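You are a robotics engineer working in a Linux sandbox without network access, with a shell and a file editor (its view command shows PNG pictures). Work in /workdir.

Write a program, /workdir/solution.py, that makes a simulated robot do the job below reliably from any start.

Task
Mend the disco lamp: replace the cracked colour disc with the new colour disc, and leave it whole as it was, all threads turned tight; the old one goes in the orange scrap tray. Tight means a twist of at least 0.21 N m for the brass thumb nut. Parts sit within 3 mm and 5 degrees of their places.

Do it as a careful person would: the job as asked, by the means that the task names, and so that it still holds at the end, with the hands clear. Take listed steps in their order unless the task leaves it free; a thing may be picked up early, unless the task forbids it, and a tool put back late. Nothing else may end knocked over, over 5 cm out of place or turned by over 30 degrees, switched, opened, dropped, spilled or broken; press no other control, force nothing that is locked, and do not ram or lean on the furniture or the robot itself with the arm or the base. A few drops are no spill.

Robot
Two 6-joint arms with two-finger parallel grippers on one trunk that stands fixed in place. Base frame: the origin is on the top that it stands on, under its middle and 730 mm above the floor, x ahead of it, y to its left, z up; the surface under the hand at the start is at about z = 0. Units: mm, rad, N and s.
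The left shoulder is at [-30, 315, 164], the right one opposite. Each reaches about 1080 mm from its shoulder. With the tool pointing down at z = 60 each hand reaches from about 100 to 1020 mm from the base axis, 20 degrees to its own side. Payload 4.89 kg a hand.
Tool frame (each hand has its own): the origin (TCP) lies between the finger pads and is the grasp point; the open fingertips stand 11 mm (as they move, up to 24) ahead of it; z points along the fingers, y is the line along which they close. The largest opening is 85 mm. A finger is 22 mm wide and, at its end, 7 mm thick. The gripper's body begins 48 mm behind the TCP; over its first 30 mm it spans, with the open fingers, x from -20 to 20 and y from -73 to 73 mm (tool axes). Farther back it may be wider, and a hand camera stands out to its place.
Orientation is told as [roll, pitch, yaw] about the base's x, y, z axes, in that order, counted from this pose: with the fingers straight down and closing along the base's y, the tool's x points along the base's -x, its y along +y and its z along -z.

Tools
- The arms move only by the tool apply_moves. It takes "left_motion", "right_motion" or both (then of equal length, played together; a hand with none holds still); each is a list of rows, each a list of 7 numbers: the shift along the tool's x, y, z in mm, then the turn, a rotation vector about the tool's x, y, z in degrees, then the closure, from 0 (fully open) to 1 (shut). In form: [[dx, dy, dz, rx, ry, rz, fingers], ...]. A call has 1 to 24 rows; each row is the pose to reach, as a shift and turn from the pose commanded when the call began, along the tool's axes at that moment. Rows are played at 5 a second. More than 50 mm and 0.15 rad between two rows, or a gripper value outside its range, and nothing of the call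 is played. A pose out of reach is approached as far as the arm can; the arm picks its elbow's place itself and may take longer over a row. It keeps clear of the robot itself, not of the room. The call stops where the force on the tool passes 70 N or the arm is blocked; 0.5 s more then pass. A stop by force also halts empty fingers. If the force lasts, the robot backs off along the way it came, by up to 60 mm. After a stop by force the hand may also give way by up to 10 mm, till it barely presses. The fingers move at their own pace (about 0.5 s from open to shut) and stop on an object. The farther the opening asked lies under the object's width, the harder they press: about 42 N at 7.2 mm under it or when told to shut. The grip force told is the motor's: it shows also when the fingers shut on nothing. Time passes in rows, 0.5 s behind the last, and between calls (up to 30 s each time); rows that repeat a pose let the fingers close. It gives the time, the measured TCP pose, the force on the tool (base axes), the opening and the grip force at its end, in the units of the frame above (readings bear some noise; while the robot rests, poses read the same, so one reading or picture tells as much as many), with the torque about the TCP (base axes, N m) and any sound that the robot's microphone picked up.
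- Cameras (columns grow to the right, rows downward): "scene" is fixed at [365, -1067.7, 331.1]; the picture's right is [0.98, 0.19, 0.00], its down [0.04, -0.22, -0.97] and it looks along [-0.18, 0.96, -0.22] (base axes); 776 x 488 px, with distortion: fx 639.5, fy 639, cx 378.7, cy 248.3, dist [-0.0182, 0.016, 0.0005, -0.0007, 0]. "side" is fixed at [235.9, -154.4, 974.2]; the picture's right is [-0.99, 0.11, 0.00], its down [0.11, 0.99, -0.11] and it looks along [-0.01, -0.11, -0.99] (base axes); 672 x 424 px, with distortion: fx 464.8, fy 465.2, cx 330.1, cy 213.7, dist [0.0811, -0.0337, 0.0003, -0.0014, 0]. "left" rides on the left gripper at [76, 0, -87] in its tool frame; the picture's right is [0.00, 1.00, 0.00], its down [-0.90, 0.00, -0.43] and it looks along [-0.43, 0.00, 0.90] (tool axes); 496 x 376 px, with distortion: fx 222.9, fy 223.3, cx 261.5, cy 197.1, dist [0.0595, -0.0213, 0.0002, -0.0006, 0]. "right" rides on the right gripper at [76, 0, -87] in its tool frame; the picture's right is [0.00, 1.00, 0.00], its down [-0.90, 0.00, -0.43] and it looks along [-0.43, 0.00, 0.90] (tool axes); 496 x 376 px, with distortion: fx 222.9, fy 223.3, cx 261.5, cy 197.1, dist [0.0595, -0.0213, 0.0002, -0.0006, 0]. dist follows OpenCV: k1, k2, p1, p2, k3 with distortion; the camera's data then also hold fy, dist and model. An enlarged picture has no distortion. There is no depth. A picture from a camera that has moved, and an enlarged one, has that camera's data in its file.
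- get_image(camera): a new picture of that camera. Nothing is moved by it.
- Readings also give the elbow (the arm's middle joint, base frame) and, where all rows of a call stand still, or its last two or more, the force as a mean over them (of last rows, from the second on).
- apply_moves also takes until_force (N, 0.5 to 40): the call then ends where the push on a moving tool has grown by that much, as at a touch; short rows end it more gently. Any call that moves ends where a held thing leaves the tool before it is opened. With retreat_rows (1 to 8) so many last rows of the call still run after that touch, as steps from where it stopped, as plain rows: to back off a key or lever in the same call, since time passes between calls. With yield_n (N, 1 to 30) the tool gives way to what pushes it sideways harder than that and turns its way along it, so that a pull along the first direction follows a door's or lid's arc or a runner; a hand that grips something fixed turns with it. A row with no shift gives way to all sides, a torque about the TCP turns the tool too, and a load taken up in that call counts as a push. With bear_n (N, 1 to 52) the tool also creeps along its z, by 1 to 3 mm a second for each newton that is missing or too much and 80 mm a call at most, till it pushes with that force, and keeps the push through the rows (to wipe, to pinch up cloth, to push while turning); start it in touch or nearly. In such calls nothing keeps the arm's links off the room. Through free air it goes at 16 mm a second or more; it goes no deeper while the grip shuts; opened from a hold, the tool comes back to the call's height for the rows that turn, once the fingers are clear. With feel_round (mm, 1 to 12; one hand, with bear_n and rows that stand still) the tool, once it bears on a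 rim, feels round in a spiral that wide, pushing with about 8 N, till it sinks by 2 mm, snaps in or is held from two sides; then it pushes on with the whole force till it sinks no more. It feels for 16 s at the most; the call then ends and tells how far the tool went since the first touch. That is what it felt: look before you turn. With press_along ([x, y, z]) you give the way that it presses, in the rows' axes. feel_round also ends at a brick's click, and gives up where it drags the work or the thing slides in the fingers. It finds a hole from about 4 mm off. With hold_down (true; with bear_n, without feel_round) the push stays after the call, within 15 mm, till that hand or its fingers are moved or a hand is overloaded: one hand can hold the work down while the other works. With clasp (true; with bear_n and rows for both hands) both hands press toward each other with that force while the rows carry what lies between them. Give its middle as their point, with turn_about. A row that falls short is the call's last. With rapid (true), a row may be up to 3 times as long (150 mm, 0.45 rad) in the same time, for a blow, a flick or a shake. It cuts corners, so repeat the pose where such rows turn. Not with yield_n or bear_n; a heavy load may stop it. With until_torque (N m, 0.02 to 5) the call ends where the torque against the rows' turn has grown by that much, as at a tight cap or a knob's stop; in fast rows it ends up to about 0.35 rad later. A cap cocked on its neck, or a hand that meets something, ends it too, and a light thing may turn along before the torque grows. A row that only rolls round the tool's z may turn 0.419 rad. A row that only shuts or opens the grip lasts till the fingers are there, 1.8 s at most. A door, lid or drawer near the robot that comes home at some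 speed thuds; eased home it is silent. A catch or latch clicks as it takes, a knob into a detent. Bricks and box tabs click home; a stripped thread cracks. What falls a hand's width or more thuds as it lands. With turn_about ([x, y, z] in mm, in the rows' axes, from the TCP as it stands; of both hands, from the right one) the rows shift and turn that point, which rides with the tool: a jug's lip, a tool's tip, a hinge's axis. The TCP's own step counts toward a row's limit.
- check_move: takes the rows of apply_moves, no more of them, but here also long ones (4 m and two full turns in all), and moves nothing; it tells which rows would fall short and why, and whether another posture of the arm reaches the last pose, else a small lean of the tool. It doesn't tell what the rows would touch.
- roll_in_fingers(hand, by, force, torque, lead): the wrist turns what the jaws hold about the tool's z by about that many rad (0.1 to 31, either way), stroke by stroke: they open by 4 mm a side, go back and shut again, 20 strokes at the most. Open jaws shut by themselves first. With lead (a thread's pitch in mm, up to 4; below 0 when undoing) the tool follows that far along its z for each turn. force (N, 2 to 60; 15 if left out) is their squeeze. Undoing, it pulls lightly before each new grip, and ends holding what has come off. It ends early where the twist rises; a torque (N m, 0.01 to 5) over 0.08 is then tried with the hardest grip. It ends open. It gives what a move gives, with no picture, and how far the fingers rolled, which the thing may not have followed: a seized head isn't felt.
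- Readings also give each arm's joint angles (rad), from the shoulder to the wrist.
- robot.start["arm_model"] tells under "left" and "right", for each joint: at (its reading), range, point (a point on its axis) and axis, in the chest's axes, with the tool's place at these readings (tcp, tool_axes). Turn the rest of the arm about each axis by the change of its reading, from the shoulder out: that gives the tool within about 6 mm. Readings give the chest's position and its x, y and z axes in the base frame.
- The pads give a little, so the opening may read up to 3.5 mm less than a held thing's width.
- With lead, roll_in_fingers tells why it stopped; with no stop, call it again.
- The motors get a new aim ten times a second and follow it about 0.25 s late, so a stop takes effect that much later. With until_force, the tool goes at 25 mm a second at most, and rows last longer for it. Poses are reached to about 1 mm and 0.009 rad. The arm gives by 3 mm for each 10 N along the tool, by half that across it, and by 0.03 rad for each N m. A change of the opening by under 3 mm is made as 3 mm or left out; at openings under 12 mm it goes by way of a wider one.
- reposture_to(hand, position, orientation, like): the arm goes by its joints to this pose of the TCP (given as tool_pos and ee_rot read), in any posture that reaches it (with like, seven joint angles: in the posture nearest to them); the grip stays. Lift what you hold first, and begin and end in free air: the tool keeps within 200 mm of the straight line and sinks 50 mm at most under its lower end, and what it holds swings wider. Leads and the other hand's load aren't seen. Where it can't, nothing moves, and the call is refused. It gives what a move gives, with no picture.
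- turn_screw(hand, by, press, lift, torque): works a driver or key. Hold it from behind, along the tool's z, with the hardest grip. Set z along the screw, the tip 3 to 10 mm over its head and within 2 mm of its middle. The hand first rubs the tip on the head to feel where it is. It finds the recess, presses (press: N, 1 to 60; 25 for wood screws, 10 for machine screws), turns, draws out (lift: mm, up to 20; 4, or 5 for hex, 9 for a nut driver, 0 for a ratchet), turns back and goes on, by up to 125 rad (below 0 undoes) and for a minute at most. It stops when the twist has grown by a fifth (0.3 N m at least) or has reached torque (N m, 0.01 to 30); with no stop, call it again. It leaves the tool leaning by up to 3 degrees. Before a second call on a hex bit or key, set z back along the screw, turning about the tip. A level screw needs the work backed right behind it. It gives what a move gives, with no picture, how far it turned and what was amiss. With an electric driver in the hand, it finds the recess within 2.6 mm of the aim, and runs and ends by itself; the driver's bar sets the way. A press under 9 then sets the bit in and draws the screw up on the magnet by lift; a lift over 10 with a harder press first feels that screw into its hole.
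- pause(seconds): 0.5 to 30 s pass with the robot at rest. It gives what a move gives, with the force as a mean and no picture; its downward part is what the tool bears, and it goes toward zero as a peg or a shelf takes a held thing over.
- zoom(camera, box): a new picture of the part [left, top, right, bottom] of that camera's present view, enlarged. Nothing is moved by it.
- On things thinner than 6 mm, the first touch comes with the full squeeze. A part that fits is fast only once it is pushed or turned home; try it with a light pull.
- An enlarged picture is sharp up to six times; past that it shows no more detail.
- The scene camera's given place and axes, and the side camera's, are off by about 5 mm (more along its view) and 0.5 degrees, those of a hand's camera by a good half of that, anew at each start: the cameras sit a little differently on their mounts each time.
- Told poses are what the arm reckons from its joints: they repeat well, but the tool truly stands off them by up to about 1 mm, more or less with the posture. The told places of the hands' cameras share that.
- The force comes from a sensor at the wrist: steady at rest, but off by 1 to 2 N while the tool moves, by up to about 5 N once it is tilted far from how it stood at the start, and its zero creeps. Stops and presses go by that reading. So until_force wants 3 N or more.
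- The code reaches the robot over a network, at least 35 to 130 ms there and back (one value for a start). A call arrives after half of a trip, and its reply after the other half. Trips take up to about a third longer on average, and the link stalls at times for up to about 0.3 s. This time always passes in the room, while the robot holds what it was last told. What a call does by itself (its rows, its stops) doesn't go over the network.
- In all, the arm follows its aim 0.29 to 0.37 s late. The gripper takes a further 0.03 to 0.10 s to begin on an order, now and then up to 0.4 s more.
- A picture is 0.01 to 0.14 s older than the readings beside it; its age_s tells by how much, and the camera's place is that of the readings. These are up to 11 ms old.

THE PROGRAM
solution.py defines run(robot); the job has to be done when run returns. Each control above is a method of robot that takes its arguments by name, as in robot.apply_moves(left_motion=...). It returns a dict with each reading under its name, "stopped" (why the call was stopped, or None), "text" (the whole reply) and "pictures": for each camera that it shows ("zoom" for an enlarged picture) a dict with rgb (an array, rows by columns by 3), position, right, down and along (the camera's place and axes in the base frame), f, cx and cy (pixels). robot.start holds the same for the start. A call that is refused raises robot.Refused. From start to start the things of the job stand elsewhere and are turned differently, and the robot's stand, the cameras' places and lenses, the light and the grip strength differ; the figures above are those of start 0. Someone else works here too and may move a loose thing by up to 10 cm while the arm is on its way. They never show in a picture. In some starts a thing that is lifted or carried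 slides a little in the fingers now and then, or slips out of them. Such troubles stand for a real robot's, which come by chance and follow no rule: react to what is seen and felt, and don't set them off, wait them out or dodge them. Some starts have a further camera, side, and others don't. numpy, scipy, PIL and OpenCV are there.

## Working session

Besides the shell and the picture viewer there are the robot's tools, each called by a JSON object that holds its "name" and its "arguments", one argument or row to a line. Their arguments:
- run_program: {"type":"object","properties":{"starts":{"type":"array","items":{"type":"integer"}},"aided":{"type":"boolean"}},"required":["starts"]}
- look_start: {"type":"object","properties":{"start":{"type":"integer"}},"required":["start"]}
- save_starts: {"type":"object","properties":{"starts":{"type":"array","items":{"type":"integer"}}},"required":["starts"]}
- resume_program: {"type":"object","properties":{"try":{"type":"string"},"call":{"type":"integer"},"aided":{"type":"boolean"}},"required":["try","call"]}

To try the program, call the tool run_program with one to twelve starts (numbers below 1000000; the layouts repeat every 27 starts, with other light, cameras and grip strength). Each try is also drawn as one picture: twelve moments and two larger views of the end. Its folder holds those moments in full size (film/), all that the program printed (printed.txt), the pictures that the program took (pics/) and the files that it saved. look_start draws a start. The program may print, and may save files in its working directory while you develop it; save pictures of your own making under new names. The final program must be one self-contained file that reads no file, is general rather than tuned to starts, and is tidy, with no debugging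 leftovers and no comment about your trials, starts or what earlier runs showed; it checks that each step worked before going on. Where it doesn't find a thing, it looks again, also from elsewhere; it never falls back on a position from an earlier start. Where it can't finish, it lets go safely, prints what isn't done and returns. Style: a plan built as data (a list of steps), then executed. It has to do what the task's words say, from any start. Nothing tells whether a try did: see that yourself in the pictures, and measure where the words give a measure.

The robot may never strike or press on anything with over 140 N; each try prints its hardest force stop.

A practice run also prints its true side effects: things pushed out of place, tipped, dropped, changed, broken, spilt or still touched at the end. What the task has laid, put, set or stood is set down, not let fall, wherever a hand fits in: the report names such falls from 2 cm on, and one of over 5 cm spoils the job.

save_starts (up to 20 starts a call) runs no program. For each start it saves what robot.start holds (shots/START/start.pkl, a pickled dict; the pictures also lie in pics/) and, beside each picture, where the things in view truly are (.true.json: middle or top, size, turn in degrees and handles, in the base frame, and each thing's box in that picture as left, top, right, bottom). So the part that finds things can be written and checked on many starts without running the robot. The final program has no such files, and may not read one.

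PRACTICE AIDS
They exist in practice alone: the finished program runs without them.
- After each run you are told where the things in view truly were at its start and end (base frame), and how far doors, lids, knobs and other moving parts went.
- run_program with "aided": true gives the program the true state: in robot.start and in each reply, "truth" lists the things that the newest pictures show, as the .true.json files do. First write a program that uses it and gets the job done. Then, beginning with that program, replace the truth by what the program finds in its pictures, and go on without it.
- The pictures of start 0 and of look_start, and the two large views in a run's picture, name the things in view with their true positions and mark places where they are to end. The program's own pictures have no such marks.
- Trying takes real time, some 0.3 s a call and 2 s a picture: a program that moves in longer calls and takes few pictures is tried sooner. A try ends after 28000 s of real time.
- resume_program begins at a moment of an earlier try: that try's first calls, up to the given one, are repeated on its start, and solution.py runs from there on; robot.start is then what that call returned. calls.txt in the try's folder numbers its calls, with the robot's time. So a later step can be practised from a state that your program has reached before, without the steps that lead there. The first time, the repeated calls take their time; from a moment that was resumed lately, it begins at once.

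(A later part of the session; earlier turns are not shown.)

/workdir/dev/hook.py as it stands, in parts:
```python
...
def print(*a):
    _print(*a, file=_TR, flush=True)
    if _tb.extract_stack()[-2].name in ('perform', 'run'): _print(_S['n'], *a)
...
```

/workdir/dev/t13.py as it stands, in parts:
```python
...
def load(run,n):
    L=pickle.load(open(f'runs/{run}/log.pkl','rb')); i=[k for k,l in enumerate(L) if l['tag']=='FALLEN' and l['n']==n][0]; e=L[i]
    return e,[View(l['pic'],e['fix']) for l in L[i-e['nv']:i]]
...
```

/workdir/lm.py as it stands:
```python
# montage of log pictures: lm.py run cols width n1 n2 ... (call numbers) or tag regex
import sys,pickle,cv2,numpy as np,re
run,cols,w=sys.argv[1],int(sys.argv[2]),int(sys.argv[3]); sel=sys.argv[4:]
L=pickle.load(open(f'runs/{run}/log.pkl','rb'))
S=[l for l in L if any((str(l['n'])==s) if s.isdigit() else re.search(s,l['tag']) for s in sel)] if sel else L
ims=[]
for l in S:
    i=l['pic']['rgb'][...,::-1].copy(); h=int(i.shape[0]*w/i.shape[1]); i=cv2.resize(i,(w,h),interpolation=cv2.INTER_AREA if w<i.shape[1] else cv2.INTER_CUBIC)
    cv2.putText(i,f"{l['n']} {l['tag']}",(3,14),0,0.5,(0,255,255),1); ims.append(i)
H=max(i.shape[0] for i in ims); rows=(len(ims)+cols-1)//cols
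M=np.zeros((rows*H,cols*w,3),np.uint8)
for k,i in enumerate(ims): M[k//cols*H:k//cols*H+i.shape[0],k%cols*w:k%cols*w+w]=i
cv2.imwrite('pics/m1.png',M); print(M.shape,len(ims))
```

{"name": "run_program", "arguments": {
  "starts": [27,28,29,30,31,32,33,34,35,36,37,38],
  "aided": true
}}

```text
start 27: the program ran to its end; ended at 817 s after 470 calls; force stops 0; side effects: none; picture: runs/020_start27/film.png
truly, at the start (base frame, mm): new colour disc middle [115.0, -168.0, 18.0], turned 166.0 degrees; prism dome middle [262.0, -262.0, 85.0], turned -45.0 degrees; purple dome guard middle [262.0, -262.0, 100.0], turned -45.0 degrees; red spindle cap middle [262.0, -262.0, 89.0], turned -45.0 degrees; brass thumb nut middle [214.0, -214.0, 74.0], turned -45.0 degrees; brass thumb nut middle [310.0, -310.0, 74.0], turned -45.0 degrees; cracked colour disc middle [262.0, -262.0, 71.0], turned -45.0 degrees; disco scrap top [407.0, -414.0, 13.0], turned -45.0 degrees; disco lamp leaflet middle [461.0, -15.0, 133.0], turned -42.0 degrees; orange scrap tray middle [407.0, -414.0, 20.0], turned -45.0 degrees; disco lamp housing middle [262.0, -262.0, 50.0], turned -45.0 degrees; disco lamp board middle [297.0, -226.0, 15.0], turned -45.0 degrees
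truly, at the end (base frame, mm): new colour disc middle [261.0, -262.0, 71.0], turned 166.0 degrees; prism dome middle [261.0, -262.0, 85.0], turned -45.0 degrees; purple dome guard middle [261.0, -262.0, 100.0], turned -45.0 degrees; red spindle cap middle [261.0, -262.0, 89.0], turned -45.0 degrees; brass thumb nut middle [212.0, -214.0, 74.0], turned -128.0 degrees; brass thumb nut middle [309.0, -310.0, 74.0], turned -95.0 degrees; cracked colour disc middle [410.0, -418.0, 22.0], turned -45.0 degrees; disco scrap top [407.0, -413.0, 13.0], turned -45.0 degrees; disco lamp housing middle [261.0, -262.0, 50.0], turned -45.0 degrees; disco lamp board middle [297.0, -226.0, 15.0], turned -45.0 degrees; disco lamp leaflet middle [461.0, -15.0, 133.0], turned -42.0 degrees; orange scrap tray middle [407.0, -413.0, 20.0], turned -45.0 degrees
    22 candidates new disc [[[479.0, -143.0, 18.0], [379.0, -43.0, 18.0]], [[115.0, -169.0, 27.0], [474.0, -415.0, 31.0]]] true [([115.0, -168.0, 18.0], 0)]
DROP dome [261.1, -262.1, 129.6] call 256
257 fit dome: the held thing left the tool
470 The lamp is mended.

start 28: the program ran to its end; ended at 910 s after 526 calls; force stops 0; side effects: none; picture: runs/020_start28/film.png
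truly, at the start (base frame, mm): new colour disc middle [182.0, -95.0, 18.0], turned -52.0 degrees; prism dome middle [262.0, -262.0, 85.0], turned -45.0 degrees; purple dome guard middle [262.0, -262.0, 100.0], turned -45.0 degrees; red spindle cap middle [262.0, -262.0, 89.0], turned -45.0 degrees; brass thumb nut middle [214.0, -214.0, 74.0], turned -45.0 degrees; brass thumb nut middle [310.0, -310.0, 74.0], turned -45.0 degrees; cracked colour disc middle [262.0, -262.0, 71.0], turned -45.0 degrees; disco scrap top [407.0, -414.0, 13.0], turned -45.0 degrees; disco lamp leaflet middle [486.0, 4.0, 133.0], turned -53.0 degrees; disco lamp housing middle [262.0, -262.0, 50.0], turned -45.0 degrees; orange scrap tray middle [407.0, -414.0, 20.0], turned -45.0 degrees; disco lamp board middle [297.0, -226.0, 15.0], turned -45.0 degrees
truly, at the end (base frame, mm): new colour disc middle [262.0, -260.0, 71.0], turned -53.0 degrees; prism dome middle [262.0, -260.0, 85.0], turned -45.0 degrees; purple dome guard middle [262.0, -261.0, 100.0], turned -45.0 degrees; red spindle cap middle [262.0, -261.0, 89.0], turned -41.0 degrees; brass thumb nut middle [213.0, -213.0, 74.0], turned -124.0 degrees; brass thumb nut middle [310.0, -309.0, 74.0], turned -94.0 degrees; cracked colour disc middle [409.0, -412.0, 22.0], turned -45.0 degrees; disco scrap top [407.0, -413.0, 13.0], turned -45.0 degrees; disco lamp housing middle [262.0, -261.0, 50.0], turned -45.0 degrees; disco lamp board middle [298.0, -225.0, 15.0], turned -45.0 degrees; disco lamp leaflet middle [486.0, 4.0, 133.0], turned -53.0 degrees; orange scrap tray middle [407.0, -413.0, 20.0], turned -45.0 degrees
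    22 candidates new disc [[[480.0, -142.0, 18.0], [382.0, -44.0, 18.0]], [[183.0, -94.0, 27.0], [473.0, -414.0, 31.0]]] true [([182.0, -95.0, 18.0], 0)]
DROP new disc [262.2, -260.6, 131.8] call 205
206 fit new disc: the held thing left the tool
DROP cap [529.5, -353.0, 80.6] call 256
257 fit cap: the held thing left the tool
    265 candidates cap [[[230.0, -319.0, 25.0], [442.0, -375.0, 29.0]], [[530.0, -353.0, 25.0], [410.0, -349.0, 29.0]]] true [([530.0, -353.0, 17.0], 0)]
    276 candidates cap [[[475.0, -370.0, 25.0], [529.0, -354.0, 25.0]], [[478.0, -372.0, 25.0], [410.0, -350.0, 29.0]]] true [([479.0, -372.0, 17.0], 0)]
526 The lamp is mended.

start 29: the program ran to its end; ended at 894 s after 543 calls; force stops 0; side effects: none; picture: runs/020_start29/film.png
truly, at the start (base frame, mm): new colour disc middle [156.0, -139.0, 18.0], turned 170.0 degrees; prism dome middle [262.0, -262.0, 85.0], turned -45.0 degrees; purple dome guard middle [262.0, -262.0, 100.0], turned -45.0 degrees; red spindle cap middle [262.0, -262.0, 89.0], turned -45.0 degrees; brass thumb nut middle [214.0, -214.0, 74.0], turned -45.0 degrees; brass thumb nut middle [310.0, -310.0, 74.0], turned -45.0 degrees; cracked colour disc middle [262.0, -262.0, 71.0], turned -45.0 degrees; disco scrap top [407.0, -414.0, 13.0], turned -45.0 degrees; disco lamp leaflet middle [453.0, 1.0, 133.0], turned -44.0 degrees; orange scrap tray middle [407.0, -414.0, 20.0], turned -45.0 degrees; disco lamp housing middle [262.0, -262.0, 50.0], turned -45.0 degrees; disco lamp board middle [297.0, -226.0, 15.0], turned -45.0 degrees
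truly, at the end (base frame, mm): new colour disc middle [261.0, -260.0, 71.0], turned 169.0 degrees; prism dome middle [261.0, -261.0, 85.0], turned -43.0 degrees; purple dome guard middle [261.0, -261.0, 100.0], turned -45.0 degrees; red spindle cap middle [261.0, -260.0, 89.0], turned -44.0 degrees; brass thumb nut middle [213.0, -213.0, 74.0], turned -171.0 degrees; brass thumb nut middle [309.0, -308.0, 74.0], turned -92.0 degrees; cracked colour disc middle [405.0, -414.0, 22.0], turned -45.0 degrees; disco scrap top [407.0, -413.0, 13.0], turned -45.0 degrees; disco lamp housing middle [261.0, -260.0, 50.0], turned -45.0 degrees; disco lamp board middle [297.0, -225.0, 15.0], turned -45.0 degrees; disco lamp leaflet middle [453.0, 1.0, 133.0], turned -44.0 degrees; orange scrap tray middle [407.0, -413.0, 20.0], turned -45.0 degrees
    22 candidates new disc [[[478.0, -140.0, 18.0], [382.0, -44.0, 18.0]], [[157.0, -140.0, 27.0], [473.0, -413.0, 31.0]]] true [([156.0, -139.0, 18.0], 0)]
DROP left nut [213.8, -212.9, 140.1] call 99
100 unscrew left nut: the held thing left the tool
DROP cap [261.8, -260.6, 167.7] call 190
191 set_aside cap: the held thing left the tool
DROP cracked disc [406.1, -415.0, 79.3] call 229
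230 scrap cracked disc: the held thing left the tool
    238 candidates cracked disc [[[411.0, -420.0, 31.0], [267.0, -270.0, 72.0]], [[413.0, -422.0, 31.0], [512.0, -346.0, 27.0]]] true [([412.0, -420.0, 22.0], 0)]
DROP cap [526.7, -350.0, 71.4] call 295
296 fit cap: the held thing left the tool
    304 candidates cap [[[469.0, -132.0, 16.0], [457.0, -392.0, 29.0]], [[524.0, -350.0, 25.0], [408.0, -349.0, 29.0]]] true [([526.0, -350.0, 17.0], 0)]
543 The lamp is mended.

start 30: the program ran to its end; ended at 585 s after 349 calls; force stops 0; side effects: none; picture: runs/020_start30/film.png
truly, at the start (base frame, mm): new colour disc middle [114.0, -157.0, 22.0], turned 95.0 degrees; prism dome middle [262.0, -262.0, 85.0], turned -45.0 degrees; purple dome guard middle [262.0, -262.0, 100.0], turned -45.0 degrees; red spindle cap middle [262.0, -262.0, 89.0], turned -45.0 degrees; brass thumb nut middle [214.0, -214.0, 74.0], turned -45.0 degrees; brass thumb nut middle [310.0, -310.0, 74.0], turned -45.0 degrees; cracked colour disc middle [262.0, -262.0, 71.0], turned -45.0 degrees; disco scrap top [407.0, -414.0, 13.0], turned -45.0 degrees; disco lamp leaflet middle [477.0, -6.0, 133.0], turned -55.0 degrees; orange scrap tray middle [407.0, -414.0, 20.0], turned -45.0 degrees; disco lamp board middle [297.0, -226.0, 15.0], turned -45.0 degrees; disco lamp housing middle [262.0, -262.0, 50.0], turned -45.0 degrees
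truly, at the end (base frame, mm): new colour disc middle [261.0, -261.0, 71.0], turned 96.0 degrees; prism dome middle [435.0, -266.0, 40.0], turned -44.0 degrees; purple dome guard middle [331.0, -165.0, 48.0], turned -45.0 degrees; red spindle cap middle [392.0, -255.0, 17.0], turned -55.0 degrees; brass thumb nut middle [256.0, -56.0, 18.0], turned -96.0 degrees; brass thumb nut middle [488.0, -310.0, 18.0], turned -51.0 degrees; cracked colour disc middle [406.0, -414.0, 22.0], turned -44.0 degrees; disco scrap top [407.0, -413.0, 13.0], turned -45.0 degrees; disco lamp housing middle [262.0, -261.0, 50.0], turned -45.0 degrees; disco lamp board middle [297.0, -226.0, 15.0], turned -45.0 degrees; orange scrap tray middle [407.0, -413.0, 20.0], turned -45.0 degrees; disco lamp leaflet middle [477.0, -6.0, 133.0], turned -55.0 degrees
    22 candidates new disc [[[392.0, -54.0, 18.0], [484.0, -146.0, 18.0]], [[114.0, -158.0, 27.0], [407.0, -480.0, 31.0]]] true [([114.0, -157.0, 22.0], 10)]
DROP dome [434.8, -264.6, 53.7] call 161
162 set_aside dome: the held thing left the tool
DROP cap [528.1, -350.1, 48.4] call 204
205 set_aside cap: the held thing left the tool
    213 candidates cap [[[522.0, -348.0, 25.0], [480.0, -142.0, 16.0]], [[526.0, -349.0, 25.0], [410.0, -349.0, 29.0]]] true [([527.0, -349.0, 17.0], 0)]
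DROP cap [325.1, -195.7, 167.6] call 303
304 fit cap: the held thing left the tool
    316 candidates cap [[[387.0, -256.0, 25.0], [525.0, -350.0, 25.0]], [[392.0, -255.0, 25.0], [308.0, -310.0, 70.0]]] true [([392.0, -255.0, 17.0], 0)]
322 fit cap: there is no room to take the cap
330 fit cap: there is no room to take the cap
338 fit cap: there is no room to take the cap
346 fit cap: there is no room to take the cap
349 Not done: fit cap; fit dome; fit guard; fit left nut; tighten left nut; fit right nut; tighten right nut; check scrap cracked disc; inspect

start 31: the program ran to its end; ended at 1028 s after 580 calls; force stops 0; side effects: none; picture: runs/020_start31/film.png
truly, at the start (base frame, mm): new colour disc middle [289.0, 271.0, 18.0], turned -71.0 degrees; prism dome middle [250.0, 80.0, 85.0], turned -90.0 degrees; purple dome guard middle [250.0, 80.0, 100.0], turned -90.0 degrees; red spindle cap middle [250.0, 80.0, 89.0], turned -90.0 degrees; brass thumb nut middle [250.0, 148.0, 74.0], turned -90.0 degrees; brass thumb nut middle [250.0, 12.0, 74.0], turned -90.0 degrees; cracked colour disc middle [250.0, 80.0, 71.0], turned -90.0 degrees; disco scrap top [245.0, -130.0, 13.0], turned -90.0 degrees; disco lamp leaflet middle [593.0, 186.0, 133.0], turned -81.0 degrees; disco lamp board middle [300.0, 80.0, 15.0], turned -90.0 degrees; disco lamp housing middle [250.0, 80.0, 50.0], turned -90.0 degrees; orange scrap tray middle [245.0, -130.0, 20.0], turned -90.0 degrees
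truly, at the end (base frame, mm): new colour disc middle [250.0, 81.0, 71.0], turned -67.0 degrees; prism dome middle [251.0, 81.0, 85.0], turned -89.0 degrees; purple dome guard middle [251.0, 81.0, 100.0], turned -89.0 degrees; red spindle cap middle [251.0, 82.0, 89.0], turned -83.0 degrees; brass thumb nut middle [250.0, 150.0, 74.0], turned 10.0 degrees; brass thumb nut middle [251.0, 14.0, 74.0], turned -127.0 degrees; cracked colour disc middle [245.0, -130.0, 22.0], turned -90.0 degrees; disco scrap top [246.0, -129.0, 13.0], turned -90.0 degrees; disco lamp housing middle [251.0, 82.0, 50.0], turned -89.0 degrees; disco lamp board middle [301.0, 81.0, 15.0], turned -90.0 degrees; disco lamp leaflet middle [593.0, 186.0, 133.0], turned -81.0 degrees; orange scrap tray middle [246.0, -129.0, 20.0], turned -90.0 degrees
    22 candidates new disc [[[488.0, 8.0, 18.0], [486.0, 146.0, 18.0]], [[289.0, 270.0, 27.0], [199.0, -178.0, 31.0]]] true [([289.0, 271.0, 18.0], 0)]
DROP left nut [250.9, 148.5, 158.0] call 99
100 unscrew left nut: the held thing left the tool
DROP guard [365.4, 99.4, 124.6] call 156
157 set_aside guard: the held thing left the tool
DROP cap [250.7, 80.8, 167.4] call 221
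222 set_aside cap: the held thing left the tool
DROP left nut [251.4, 148.4, 148.2] call 384
385 fit left nut: the held thing left the tool
580 The lamp is mended.

start 32: the program ran to its end; ended at 945 s after 559 calls; force stops 0; side effects: none; picture: runs/020_start32/film.png
truly, at the start (base frame, mm): new colour disc middle [122.0, -163.0, 18.0], turned 148.0 degrees; prism dome middle [262.0, -262.0, 85.0], turned -45.0 degrees; purple dome guard middle [262.0, -262.0, 100.0], turned -45.0 degrees; red spindle cap middle [262.0, -262.0, 89.0], turned -45.0 degrees; brass thumb nut middle [214.0, -214.0, 74.0], turned -45.0 degrees; brass thumb nut middle [310.0, -310.0, 74.0], turned -45.0 degrees; cracked colour disc middle [262.0, -262.0, 71.0], turned -45.0 degrees; disco scrap top [407.0, -414.0, 13.0], turned -45.0 degrees; disco lamp leaflet middle [476.0, -12.0, 133.0], turned -51.0 degrees; orange scrap tray middle [407.0, -414.0, 20.0], turned -45.0 degrees
truly, at the end (base frame, mm): new colour disc middle [261.0, -261.0, 71.0], turned 158.0 degrees; prism dome middle [261.0, -262.0, 85.0], turned -46.0 degrees; purple dome guard middle [261.0, -262.0, 100.0], turned -45.0 degrees; red spindle cap middle [261.0, -262.0, 89.0], turned -46.0 degrees; brass thumb nut middle [213.0, -213.0, 74.0], turned -136.0 degrees; brass thumb nut middle [309.0, -310.0, 74.0], turned 49.0 degrees; cracked colour disc middle [406.0, -415.0, 22.0], turned -45.0 degrees; disco scrap top [407.0, -414.0, 13.0], turned -45.0 degrees; disco lamp housing middle [261.0, -262.0, 50.0], turned -45.0 degrees; disco lamp board middle [297.0, -226.0, 15.0], turned -45.0 degrees; disco lamp leaflet middle [476.0, -12.0, 133.0], turned -51.0 degrees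; orange scrap tray middle [407.0, -414.0, 20.0], turned -45.0 degrees
    22 candidates new disc [[[475.0, -139.0, 18.0], [381.0, -45.0, 18.0]], [[122.0, -163.0, 27.0], [406.0, -481.0, 31.0]]] true [([122.0, -163.0, 18.0], 0)]
DROP right nut [334.6, -309.7, 167.9] call 62
63 set_aside right nut: the held thing left the tool
DROP cap [529.5, -352.8, 42.3] call 208
209 set_aside cap: the held thing left the tool
DROP cracked disc [261.2, -261.3, 151.9] call 247
248 scrap cracked disc: the held thing left the tool
DROP new disc [261.5, -261.4, 136.8] call 294
295 fit new disc: the held thing left the tool
559 The lamp is mended.

start 33: the program ran to its end; ended at 564 s after 337 calls; force stops 0; side effects: none; picture: runs/020_start33/film.png
truly, at the start (base frame, mm): new colour disc middle [130.0, -157.0, 18.0], turned -64.0 degrees; prism dome middle [262.0, -262.0, 85.0], turned -45.0 degrees; purple dome guard middle [262.0, -262.0, 100.0], turned -45.0 degrees; red spindle cap middle [262.0, -262.0, 89.0], turned -45.0 degrees; brass thumb nut middle [214.0, -214.0, 74.0], turned -45.0 degrees; brass thumb nut middle [310.0, -310.0, 74.0], turned -45.0 degrees; cracked colour disc middle [262.0, -262.0, 71.0], turned -45.0 degrees; disco scrap top [407.0, -414.0, 13.0], turned -45.0 degrees; orange scrap tray middle [407.0, -414.0, 20.0], turned -45.0 degrees; disco lamp leaflet middle [438.0, -13.0, 133.0], turned -42.0 degrees; disco lamp housing middle [262.0, -262.0, 50.0], turned -45.0 degrees; disco lamp board middle [297.0, -226.0, 15.0], turned -45.0 degrees
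truly, at the end (base frame, mm): new colour disc middle [262.0, -261.0, 71.0], turned -65.0 degrees; prism dome middle [261.0, -261.0, 85.0], turned -48.0 degrees; purple dome guard middle [411.0, -251.0, 57.0], turned -42.0 degrees; red spindle cap middle [262.0, -261.0, 89.0], turned -45.0 degrees; brass thumb nut middle [256.0, -57.0, 18.0], turned -68.0 degrees; brass thumb nut middle [489.0, -310.0, 18.0], turned -3.0 degrees; cracked colour disc middle [410.0, -414.0, 22.0], turned -45.0 degrees; disco scrap top [407.0, -413.0, 13.0], turned -45.0 degrees; disco lamp housing middle [262.0, -261.0, 50.0], turned -45.0 degrees; disco lamp board middle [297.0, -226.0, 15.0], turned -45.0 degrees; orange scrap tray middle [407.0, -413.0, 20.0], turned -45.0 degrees; disco lamp leaflet middle [438.0, -13.0, 133.0], turned -42.0 degrees
    22 candidates new disc [[[388.0, -51.0, 18.0], [482.0, -145.0, 18.0]], [[131.0, -157.0, 27.0], [474.0, -415.0, 31.0]]] true [([130.0, -157.0, 18.0], 0)]
DROP guard [262.4, -261.6, 207.6] call 275
276 fit guard: the held thing left the tool
308 fit guard: the guard is not seen in the fingers
313 fit guard: something lies in the way
316 fit guard: the guard has left the fingers
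334 fit guard: the fingers met something on the way to the guard
337 Not done: fit guard; fit left nut; tighten left nut; fit right nut; tighten right nut; check scrap cracked disc; inspect

start 34: the program ran to its end; ended at 856 s after 498 calls; force stops 0; side effects: none; picture: runs/020_start34/film.png
truly, at the start (base frame, mm): new colour disc middle [325.0, 284.0, 18.0], turned -15.0 degrees; prism dome middle [250.0, 80.0, 85.0], turned -90.0 degrees; purple dome guard middle [250.0, 80.0, 100.0], turned -90.0 degrees; red spindle cap middle [250.0, 80.0, 89.0], turned -90.0 degrees; brass thumb nut middle [250.0, 148.0, 74.0], turned -90.0 degrees; brass thumb nut middle [250.0, 12.0, 74.0], turned -90.0 degrees; cracked colour disc middle [250.0, 80.0, 71.0], turned -90.0 degrees; disco scrap top [245.0, -130.0, 13.0], turned -90.0 degrees; disco lamp leaflet middle [601.0, 154.0, 133.0], turned -87.0 degrees; disco lamp board middle [300.0, 80.0, 15.0], turned -90.0 degrees; disco lamp housing middle [250.0, 80.0, 50.0], turned -90.0 degrees; orange scrap tray middle [245.0, -130.0, 20.0], turned -90.0 degrees
truly, at the end (base frame, mm): new colour disc middle [251.0, 81.0, 71.0], turned -15.0 degrees; prism dome middle [251.0, 80.0, 85.0], turned -89.0 degrees; purple dome guard middle [251.0, 80.0, 100.0], turned -89.0 degrees; red spindle cap middle [251.0, 81.0, 89.0], turned -90.0 degrees; brass thumb nut middle [251.0, 149.0, 74.0], turned -107.0 degrees; brass thumb nut middle [252.0, 13.0, 74.0], turned -115.0 degrees; cracked colour disc middle [244.0, -133.0, 22.0], turned -90.0 degrees; disco scrap top [246.0, -130.0, 13.0], turned -90.0 degrees; disco lamp housing middle [251.0, 81.0, 50.0], turned -90.0 degrees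; disco lamp board middle [301.0, 80.0, 15.0], turned -90.0 degrees; disco lamp leaflet middle [601.0, 154.0, 133.0], turned -87.0 degrees; orange scrap tray middle [246.0, -130.0, 20.0], turned -90.0 degrees
    22 candidates new disc [[[490.0, 11.0, 18.0], [488.0, 149.0, 18.0]], [[324.0, 284.0, 27.0], [240.0, 277.0, 27.0]]] true [([325.0, 284.0, 18.0], 0)]
DROP cap [377.9, -169.1, 72.7] call 221
222 fit cap: the held thing left the tool
    230 candidates cap [[[376.0, -157.0, 25.0], [348.0, -15.0, 25.0]], [[378.0, -167.0, 25.0], [294.0, -85.0, 29.0]]] true [([376.0, -170.0, 17.0], 0)]
DROP right nut [342.2, 81.5, 183.8] call 385
386 fit right nut: the held thing left the tool
    398 candidates right nut [[[332.0, 80.0, 27.0], [378.0, -112.0, 27.0]], [[340.0, 82.0, 27.0], [250.0, 16.0, 83.0]]] true [([251.0, 149.0, 74.0], 0), ([339.0, 81.0, 18.0], 0)]
498 The lamp is mended.

start 35: the program ran to its end; ended at 1017 s after 651 calls; force stops 0; side effects: none; picture: runs/020_start35/film.png
truly, at the start (base frame, mm): new colour disc middle [200.0, 274.0, 18.0], turned -170.0 degrees; prism dome middle [250.0, 80.0, 85.0], turned -90.0 degrees; purple dome guard middle [250.0, 80.0, 100.0], turned -90.0 degrees; red spindle cap middle [250.0, 80.0, 89.0], turned -90.0 degrees; brass thumb nut middle [250.0, 148.0, 74.0], turned -90.0 degrees; brass thumb nut middle [250.0, 12.0, 74.0], turned -90.0 degrees; cracked colour disc middle [250.0, 80.0, 71.0], turned -90.0 degrees; disco scrap top [245.0, -130.0, 13.0], turned -90.0 degrees; disco lamp leaflet middle [586.0, 190.0, 133.0], turned -80.0 degrees
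truly, at the end (base frame, mm): new colour disc middle [248.0, 80.0, 71.0], turned -140.0 degrees; prism dome middle [248.0, 80.0, 85.0], turned 173.0 degrees; purple dome guard middle [248.0, 79.0, 100.0], turned -90.0 degrees; red spindle cap middle [248.0, 80.0, 89.0], turned -90.0 degrees; brass thumb nut middle [247.0, 148.0, 74.0], turned -167.0 degrees; brass thumb nut middle [248.0, 12.0, 74.0], turned -156.0 degrees; cracked colour disc middle [245.0, -134.0, 22.0], turned -90.0 degrees; disco scrap top [244.0, -130.0, 13.0], turned -90.0 degrees; disco lamp housing middle [248.0, 80.0, 50.0], turned -90.0 degrees; disco lamp board middle [300.0, 80.0, 15.0], turned -90.0 degrees; disco lamp leaflet middle [586.0, 190.0, 133.0], turned -80.0 degrees; orange scrap tray middle [244.0, -130.0, 20.0], turned -90.0 degrees
    22 candidates new disc [[[486.0, 148.0, 18.0], [484.0, 6.0, 18.0]], [[198.0, 274.0, 27.0], [196.0, -177.0, 31.0]]] true [([200.0, 274.0, 18.0], 0)]
DROP guard [248.0, 80.3, 191.9] call 137
138 set_aside guard: the held thing left the tool
DROP dome [246.5, 80.7, 136.0] call 176
177 set_aside dome: the held thing left the tool
DROP dome [292.1, 80.8, 149.5] call 327
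328 fit dome: the held thing left the tool
    340 candidates dome [[[430.0, -87.0, 7.0], [380.0, -61.0, 16.0]], [[221.0, 14.0, 61.0], [220.0, 136.0, 61.0]]] true [([406.0, -86.0, 38.0], 90), ([366.0, 99.0, 48.0], 0)]
    369 fallen r36 views 4 at [430.4 -87.2   0. ] -> [428.7  -84.35  38.  ] tilt 90 head 180 q0.66 5s [true brass thumb nut [376.0, -117.0] z[9.0, 27.0] tilt 0]
    382 fallen r36 views 4 at [380.4 -61.2   9. ] -> [407.96 -80.31  43.55] tilt 35 head 156 q0.35 5s [true brass thumb nut [376.0, -117.0] z[9.0, 27.0] tilt 0]
    395 fallen r36 views 4 at [292.4  80.8  54. ] -> [262.95  80.8   59.2 ] tilt 0 head 0 q0.52 5s [true new colour disc [249.0, 79.0] z[62.0, 80.0] tilt 0]
DROP guard [363.0, 99.5, 150.1] call 442
443 fit guard: the held thing left the tool
    554 candidates right nut [[[187.0, 88.0, 27.0], [193.0, 90.0, 72.0]], [[323.0, -156.0, 27.0], [286.0, -172.0, 31.0]]] true [([247.0, 148.0, 74.0], 0), ([326.0, -156.0, 18.0], 0)]
651 The lamp is mended.

start 36: the program ran to its end; ended at 1008 s after 609 calls; force stops 0; side effects: none; picture: runs/020_start36/film.png
truly, at the start (base frame, mm): new colour disc middle [103.0, -174.0, 18.0], turned -173.0 degrees; prism dome middle [262.0, -262.0, 85.0], turned -45.0 degrees; purple dome guard middle [262.0, -262.0, 100.0], turned -45.0 degrees; red spindle cap middle [262.0, -262.0, 89.0], turned -45.0 degrees; brass thumb nut middle [214.0, -214.0, 74.0], turned -45.0 degrees; brass thumb nut middle [310.0, -310.0, 74.0], turned -45.0 degrees; cracked colour disc middle [262.0, -262.0, 71.0], turned -45.0 degrees; disco scrap top [407.0, -414.0, 13.0], turned -45.0 degrees; disco lamp leaflet middle [470.0, -6.0, 133.0], turned -45.0 degrees; disco lamp housing middle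 [262.0, -262.0, 50.0], turned -45.0 degrees; orange scrap tray middle [407.0, -414.0, 20.0], turned -45.0 degrees; disco lamp board middle [297.0, -226.0, 15.0], turned -45.0 degrees
truly, at the end (base frame, mm): new colour disc middle [264.0, -263.0, 71.0], turned -172.0 degrees; prism dome middle [264.0, -262.0, 85.0], turned -44.0 degrees; purple dome guard middle [264.0, -263.0, 100.0], turned -45.0 degrees; red spindle cap middle [264.0, -263.0, 89.0], turned -44.0 degrees; brass thumb nut middle [215.0, -215.0, 74.0], turned 8.0 degrees; brass thumb nut middle [312.0, -310.0, 74.0], turned -84.0 degrees; cracked colour disc middle [411.0, -418.0, 22.0], turned -45.0 degrees; disco scrap top [409.0, -413.0, 13.0], turned -45.0 degrees; disco lamp housing middle [264.0, -263.0, 50.0], turned -45.0 degrees; disco lamp board middle [299.0, -226.0, 15.0], turned -45.0 degrees; disco lamp leaflet middle [470.0, -6.0, 133.0], turned -45.0 degrees; orange scrap tray middle [409.0, -413.0, 20.0], turned -45.0 degrees
    22 candidates new disc [[[479.0, -141.0, 18.0], [383.0, -45.0, 18.0]], [[105.0, -174.0, 27.0], [408.0, -481.0, 31.0]]] true [([103.0, -174.0, 18.0], 0)]
DROP right nut [488.5, -310.3, 76.1] call 62
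63 set_aside right nut: the held thing left the tool
    71 candidates right nut [[[494.0, -312.0, 27.0], [494.0, -156.0, 18.0]], [[491.0, -312.0, 27.0], [467.0, -414.0, 31.0]]] true [([214.0, -214.0, 74.0], 0), ([490.0, -310.0, 18.0], 0)]
DROP left nut [235.9, -135.2, 167.5] call 124
125 set_aside left nut: the held thing left the tool
DROP dome [435.8, -266.8, 57.0] call 207
208 set_aside dome: the held thing left the tool
DROP cracked disc [263.2, -261.9, 151.6] call 265
266 scrap cracked disc: the held thing left the tool
505 fit right nut: stopped in row 8 (right hand): the held thing left the tool; the commanded pose is now the measured one
    513 candidates right nut [[[476.0, -308.0, 27.0], [484.0, -164.0, 18.0]], [[489.0, -312.0, 27.0], [469.0, -414.0, 31.0]]] true [([215.0, -215.0, 74.0], 0), ([487.0, -311.0, 18.0], 0)]
609 The lamp is mended.

start 37: the program ran to its end; ended at 955 s after 575 calls; force stops 0; side effects: none; picture: runs/020_start37/film.png
truly, at the start (base frame, mm): new colour disc middle [201.0, 241.0, 18.0], turned -24.0 degrees; prism dome middle [250.0, 80.0, 85.0], turned -90.0 degrees; purple dome guard middle [250.0, 80.0, 100.0], turned -90.0 degrees; red spindle cap middle [250.0, 80.0, 89.0], turned -90.0 degrees; brass thumb nut middle [250.0, 148.0, 74.0], turned -90.0 degrees; brass thumb nut middle [250.0, 12.0, 74.0], turned -90.0 degrees; cracked colour disc middle [250.0, 80.0, 71.0], turned -90.0 degrees; disco scrap top [245.0, -130.0, 13.0], turned -90.0 degrees; disco lamp leaflet middle [601.0, 111.0, 133.0], turned -84.0 degrees; disco lamp board middle [300.0, 80.0, 15.0], turned -90.0 degrees; disco lamp housing middle [250.0, 80.0, 50.0], turned -90.0 degrees; orange scrap tray middle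 [245.0, -130.0, 20.0], turned -90.0 degrees
truly, at the end (base frame, mm): new colour disc middle [250.0, 79.0, 71.0], turned -22.0 degrees; prism dome middle [251.0, 80.0, 85.0], turned -95.0 degrees; purple dome guard middle [250.0, 79.0, 100.0], turned -90.0 degrees; red spindle cap middle [250.0, 80.0, 89.0], turned -111.0 degrees; brass thumb nut middle [250.0, 148.0, 74.0], turned -171.0 degrees; brass thumb nut middle [250.0, 12.0, 74.0], turned 40.0 degrees; cracked colour disc middle [245.0, -134.0, 22.0], turned -89.0 degrees; disco scrap top [245.0, -131.0, 13.0], turned -90.0 degrees; disco lamp housing middle [250.0, 80.0, 50.0], turned -90.0 degrees; disco lamp board middle [300.0, 79.0, 15.0], turned -90.0 degrees; disco lamp leaflet middle [601.0, 111.0, 133.0], turned -84.0 degrees; orange scrap tray middle [245.0, -131.0, 20.0], turned -90.0 degrees
    22 candidates new disc [[[491.0, 5.0, 18.0], [489.0, 143.0, 18.0]], [[201.0, 241.0, 27.0], [293.0, -177.0, 31.0]]] true [([201.0, 241.0, 18.0], 0)]
DROP right nut [250.0, 11.6, 168.0] call 75
76 unscrew right nut: the held thing left the tool
DROP guard [250.0, 80.3, 197.0] call 166
167 set_aside guard: the held thing left the tool
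DROP cracked disc [246.1, -47.4, 151.7] call 244
245 scrap cracked disc: the held thing left the tool
    257 candidates cracked disc [[[248.0, 44.0, 72.0], [252.0, 88.0, 72.0]], [[249.0, 46.0, 72.0], [253.0, 90.0, 72.0]]] true [([249.0, 47.0, 69.0], 0)]
DROP new disc [252.9, 80.4, 153.4] call 309
310 fit new disc: the held thing left the tool
575 The lamp is mended.

start 38: the program ran to its end; ended at 888 s after 554 calls; force stops 0; side effects: none; picture: runs/020_start38/film.png
truly, at the start (base frame, mm): new colour disc middle [90.0, -165.0, 18.0], turned -131.0 degrees; prism dome middle [262.0, -262.0, 85.0], turned -45.0 degrees; purple dome guard middle [262.0, -262.0, 100.0], turned -45.0 degrees; red spindle cap middle [262.0, -262.0, 89.0], turned -45.0 degrees; brass thumb nut middle [214.0, -214.0, 74.0], turned -45.0 degrees; brass thumb nut middle [310.0, -310.0, 74.0], turned -45.0 degrees; cracked colour disc middle [262.0, -262.0, 71.0], turned -45.0 degrees; disco scrap top [407.0, -414.0, 13.0], turned -45.0 degrees; disco lamp leaflet middle [457.0, 4.0, 133.0], turned -43.0 degrees; orange scrap tray middle [407.0, -414.0, 20.0], turned -45.0 degrees; disco lamp board middle [297.0, -226.0, 15.0], turned -45.0 degrees
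truly, at the end (base frame, mm): new colour disc middle [358.0, -225.0, 25.0], turned -127.0 degrees; prism dome middle [436.0, -267.0, 40.0], turned -45.0 degrees; purple dome guard middle [330.0, -165.0, 48.0], turned -45.0 degrees; red spindle cap middle [537.0, -344.0, 17.0], turned -76.0 degrees; brass thumb nut middle [255.0, -57.0, 18.0], turned -113.0 degrees; brass thumb nut middle [488.0, -310.0, 18.0], turned -55.0 degrees; cracked colour disc middle [410.0, -418.0, 22.0], turned -46.0 degrees; disco scrap top [406.0, -413.0, 13.0], turned -45.0 degrees; disco lamp housing middle [261.0, -261.0, 50.0], turned -45.0 degrees; disco lamp board middle [297.0, -226.0, 15.0], turned -45.0 degrees; disco lamp leaflet middle [457.0, 4.0, 133.0], turned -43.0 degrees; orange scrap tray middle [406.0, -413.0, 20.0], turned -45.0 degrees
 [358.0, -225.0] z[-3.0, 54.0] tilt 136]
351 fit new disc: there is no room to stand the new disc up
    363 candidates new disc [[[356.0, -233.0, 31.0], [330.0, -253.0, 72.0]], [[262.0, -263.0, 72.0], [364.0, -226.0, 31.0]]] true [([358.0, -225.0, 25.0], 136)]
    391 fallen r23.5 views 4 at [ 355.78 -232.59   13.  ] -> [ 351.72 -222.78   18.79] tilt 140 head 163 q0.74 4s [true new colour disc [358.0, -225.0] z[-3.0, 54.0] tilt 136]
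    404 fallen r23.5 views 4 at [ 329.78 -252.59   54.  ] -> [ 327.99 -226.94   75.5 ] tilt 90 head 45 q0.48 5s [true new colour disc [358.0, -225.0] z[-3.0, 54.0] tilt 136]
    417 fallen r23.5 views 4 at [ 351.78 -222.59   13.  ] -> [ 350.13 -222.26   19.36] tilt 135 head 163 q0.74 5s [true new colour disc [358.0, -225.0] z[-3.0, 54.0] tilt 136]
417 fit new disc: there is no room to stand the new disc up
    429 candidates new disc [[[354.0, -232.0, 31.0], [328.0, -252.0, 72.0]], [[272.0, -273.0, 72.0], [365.0, -226.0, 31.0]]] true [([358.0, -225.0, 25.0], 136)]
    458 fallen r23.5 views 4 at [ 354.13 -232.26   13.  ] -> [ 351.55 -222.45   18.79] tilt 140 head 163 q0.73 4s [true new colour disc [358.0, -225.0] z[-3.0, 54.0] tilt 136]
    471 fallen r23.5 views 4 at [ 328.13 -252.26   54.  ] -> [ 327.08 -226.61   75.5 ] tilt 90 head 45 q0.48 3s [true new colour disc [358.0, -225.0] z[-3.0, 54.0] tilt 136]
    484 fallen r23.5 views 4 at [ 350.13 -222.26   13.  ] -> [ 350.71 -221.92   19.36] tilt 135 head 163 q0.74 3s [true new colour disc [358.0, -225.0] z[-3.0, 54.0] tilt 136]
484 fit new disc: there is no room to stand the new disc up
    496 candidates new disc [[[355.0, -234.0, 31.0], [329.0, -252.0, 72.0]], [[271.0, -272.0, 72.0], [365.0, -226.0, 31.0]]] true [([358.0, -225.0, 25.0], 136)]
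    525 fallen r23.5 views 4 at [ 354.71 -233.92   13.  ] -> [ 352.13 -222.63   18.79] tilt 140 head 163 q0.73 4s [true new colour disc [358.0, -225.0] z[-3.0, 54.0] tilt 136]
    538 fallen r23.5 views 4 at [ 328.71 -251.92   54.  ] -> [ 327.65 -227.02   75.5 ] tilt 90 head 45 q0.47 4s [true new colour disc [358.0, -225.0] z[-3.0, 54.0] tilt 136]
    551 fallen r23.5 views 4 at [ 350.71 -221.92   13.  ] -> [ 351.84 -222.5    18.79] tilt 140 head 163 q0.75 4s [true new colour disc [358.0, -225.0] z[-3.0, 54.0] tilt 136]
551 fit new disc: there is no room to stand the new disc up
554 Not done: fit new disc; fit cap; fit dome; fit guard; fit left nut; tighten left nut; fit right nut; tighten right nut; check scrap cracked disc; inspect
```

```bash
cd /workdir; sed -n '/== fit guard/,$p' runs/020_start33/trace.txt | grep -v "block \(lamp\|orange\)" | cut -c1-220 | head -90; python3 lm.py 020_start33 4 400 $(python3 -c "
import pickle
L=pickle.load(open('runs/020_start33/log.pkl','rb')); print(*[l['n'] for l in L if l['n']>276][:16])")
```

```text
== fit guard call 260 fix [ 1.8  -0.29 -0.62 -0.1  -0.17 -0.1 ] lamp (array([ 263.  , -261.13]), -44.85)
261 479s survey/travel [ 312.1 -211.7  340.2] [ 0. -0. 45.] F [ 0.6  0.4 -1.3] T 0.0 w 82.8
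265 482s find/approach/travel [ 330.6 -166.3  155.3] [ 0.  0. 45.] F [0.8 0.6 0.2] T 0.0 w 32.3
     266 block purple [ 330.94 -164.92   13.  ] -45.0 c0.76
268 484s fit/take/reach_for [ 331.  -165.4  155.4] [ 0. -0. 45.] F [ 0.   0.  -0.6] T 0.01 w 32.3
269 487s fit/take/reach_for [ 330.8 -165.3   95.1] [ 0. -0. 45.] F [ 0.5  0.1 -0.9] T 0.02 w 32.3
270 488s fit/take/close_on [ 330.6 -165.3   95.2] [ 0. -0. 45.] F [ 0.4  0.3 -1. ] T 0.03 w 13.9
271 491s fit/take/lift [ 330.6 -165.2  155.4] [ 0. -0. 45.] F [ 0.9  0.  -2.1] T -0.02 w 13.9
272 493s fit/measure_lamp/travel [ 325.8 -197.3  206.9] [ 0. -0. 45.] F [ 0.1 -0.3 -1.1] T -0.01 w 13.9
     273 rings2x1 [ 311.05 -309.35   77.  ] d [-0.16 -0.26  0.  ] ax [0. 0.] q1.00 [true new colour disc [262.0, -261.0] z[62.0, 80.0] tilt 0]
     274 rings2x1 [ 214.56 -213.43   77.  ] d [-0.23 -0.25  0.  ] ax [0. 0.] q1.00 [true new colour disc [262.0, -261.0] z[62.0, 80.0] tilt 0]
276 497s fit/bring/travel [ 262.4 -261.6  207.6] [-0. -0. 45.] F [ 0.4 -0.8 -0.5] T 0.02 w 0.0
fit guard: the held thing left the tool
277 498s let_go [ 262.4 -261.6  207.6] [-0. -0. 45.] F [ 0.6 -0.7 -0.6] T 0.01 w 9.9
278 499s let_go [ 262.  -261.7  249.8] [-0. -0. 45.] F [ 0.6 -0.1 -1. ] T -0.02 w 9.9
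279 500s let_go [ 262.3 -261.6  249.7] [-0. -0.  7.] F [ 0.2 -0.1 -1.6] T 0.0 w 9.9
280 503s survey/travel [ 312.7 -211.8  339.1] [ 0.  0. 45.] F [ 0.1 -1.2 -0.9] T -0.02 w 9.9
284 506s stands_at/approach/travel [ 262.6 -261.9  206.6] [ 0.  0. 45.] F [ 0.7 -0.3 -0.2] T 0.01 w 32.0
     285 block purple [ 265.81 -249.39   65.  ] -48.8 c0.49
288 509s stands_at/approach/travel [ 265.5 -249.1  206.8] [-0.  0. 41.] F [ 0.1 -0.7 -0.8] T 0.0 w 32.0
     289 block purple [ 261.81 -246.39   65.  ] -47.8 c0.54
292 511s stands_at/approach/travel [ 262.2 -246.   206.8] [ 0.  0. 42.] F [ 0.4 -0.3 -0.2] T -0.01 w 32.0
     293 block purple [ 261.81 -245.39   65.  ] -47.8 c0.54
296 513s find/approach/travel [ 261.9 -245.3  206.8] [-0.  0. 42.] F [ 0.2 -0.4 -0.5] T -0.02 w 32.0
     297 block purple [ 261.81 -246.39   65.  ] -47.8 c0.54
299 515s fit/take/reach_for [ 261.4 -246.6  207.7] [ 0.  0. 42.] F [ 0.5  0.2 -0.8] T -0.01 w 32.0
300 518s fit/take/reach_for [ 261.8 -246.4  147. ] [ 0.  0. 42.] F [0.4 0.6 0.4] T 0.0 w 32.0
301 519s fit/take/close_on [ 261.9 -246.4  147. ] [-0. -0. 42.] F [ 1.9  0.3 -0.4] T 0.02 w 16.8
302 522s fit/take/lift [ 261.2 -246.3  207.4] [ 0.  0. 42.] F [ 0.8 -0.1 -2.5] T -0.02 w 16.8
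303 524s fit/measure_lamp/travel [ 326.3 -197.4  207.4] [ 0. -0. 45.] F [-0.8 -0.3 -1.6] T -0.01 w 16.8
     304 rings2x1 [ 310.93 -309.23   77.  ] d [-0.1  0.1  0. ] ax [0. 0.] q1.00 [true new colour disc [262.0, -261.0] z[62.0, 80.0] tilt 0]
     305 rings2x1 [ 214.58 -213.38   77.  ] d [-0.    0.07  0.  ] ax [0. 0.] q1.00 [true new colour disc [262.0, -261.0] z[62.0, 80.0] tilt 0]
306 526s fit/bring/travel [ 262.3 -261.2  207. ] [ 0.  0. 45.] F [-0.1 -0.2 -1.1] T 0.01 w 16.8
     307 rings4x1 [ 217.98 -211.75  124.98] d [ 4.37  1.65 -0.02] ax [0.2 0.1] q0.26 [true prism dome [261.0, -261.0] z[54.0, 116.0] tilt 0]
308 527s fit/bring [ 262.4 -261.1  207.1] [ 0.  0. 45.] F [ 0.3 -0.1 -1. ] T 0.0 w 16.8
fit guard: the guard is not seen in the fingers
309 530s put_down/bring/travel [176.  -82.5 130.3] [ 0.  0. 45.] F [ 0.8 -0.2 -1.4] T 0.0 w 16.8
     310 rings4x1 [132.09 -32.97  48.29] d [ 4.57  1.52 -0.01] ax [0.2 0. ] q0.24 [true brass thumb nut [256.0, -57.0] z[9.0, 27.0] tilt 0]
311 531s let_go/put_down/bring [176.  -82.4 130. ] [-0.  0. 45.] F [ 0.5 -0.1 -1.3] T -0.01 w 16.8
312 534s let_go/put_down/lower [176.9 -82.3 100.1] [-0.  0. 45.] F [ 0.4  0.7 -1. ] T -0.01 w 17.2 stopped in row 13 (right hand): the force on the tool changed by as mu
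313 535s let_go/put_down/lower [177.  -82.5  99.7] [ 0.  0. 45.] F [ 0.5 -0.6  0.2] T -0.01 w 17.2 stopped in row 3 (right hand): the force on the tool changed by as muc
fit guard: something lies in the way
314 539s put_down/bring/travel [ 411.9 -245.   130.7] [ 0.  0. 45.] F [ 0.  -0.1 -1. ] T 0.01 w 17.2
     315 rings4x1 [ 368.22 -196.44   48.68] d [ 5.02  0.76 -0.02] ax [0.2 0.1] q0.24 [true new colour disc [262.0, -261.0] z[62.0, 80.0] tilt 0]
316 540s let_go/put_down/bring [ 411.8 -245.2  130. ] [ 0.  0. 45.] F [-0.2 -0.1 -1.2] T 0.01 w 17.5
fit guard: the guard has left the fingers
317 541s let_go [ 411.7 -245.2  130. ] [-0. -0. 45.] F [-0.1  0.1  0.3] T 0.0 w 27.1
318 542s let_go [ 411.5 -245.2  190.4] [-0. -0. 45.] F [ 0.8 -0.6 -0.6] T -0.02 w 27.1
319 544s let_go [ 411.5 -245.2  190.4] [-0. -0.  6.] F [ 0.  -0.6 -1.1] T -0.01 w 27.1
320 547s survey/travel [ 312.  -211.9  339.8] [-0. -0. 45.] F [ 1.1  0.  -0.7] T -0.01 w 27.1
322 549s search/survey/travel [ 312.1 -211.9  339.8] [-0. -0. 45.] F [ 1.   0.3 -0.6] T -0.01 w 32.3
     323 block purple [ 421.8 -257.2   13. ] -38.9 c0.62
326 554s stands_at/approach/travel [ 421.3 -256.7  155.1] [ 0.  0. 51.] F [ 0.4 -0.4 -0.7] T 0.01 w 32.3
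     327 block purple [ 418.8 -255.2   13. ] -40.9 c0.63
330 556s find/approach/travel [ 418.5 -255.7  155.1] [ 0. -0. 49.] F [-0.1  0.1 -0.5] T 0.0 w 32.3
     331 block purple [ 419.8 -256.2   13. ] -40.9 c0.63
333 557s fit/take/reach_for [ 420.  -256.3  155. ] [ 0. -0. 49.] F [-0.5  0.  -0.7] T 0.0 w 32.3
334 560s fit/take/reach_for [ 420.4 -256.1  117.8] [ 0. -0. 49.] F [-0.2  0.1  1.7] T 0.01 w 32.3 stopped in row 10 (right hand): the force on the tool changed by as mu
fit guard: the fingers met something on the way to the guard
335 561s give_up/let_go [ 419.5 -256.4  117.8] [-0.  0. 49.] F [-0.1 -0.3  0.7] T -0.01 w 42.2
336 562s give_up/let_go [ 419.5 -256.2  177.8] [-0.  0. 49.] F [ 0.3 -0.4 -1.1] T -0.03 w 42.2
337 564s give_up/let_go [ 419.6 -256.2  177.6] [-0.  0.  5.] F [ 1.1 -0.2 -1. ] T -0.02 w 42.2
Not done: fit guard; fit left nut; tighten left nut; fit right nut; tighten right nut; check scrap cracked disc; inspect
(1212, 1600, 3) 14
```

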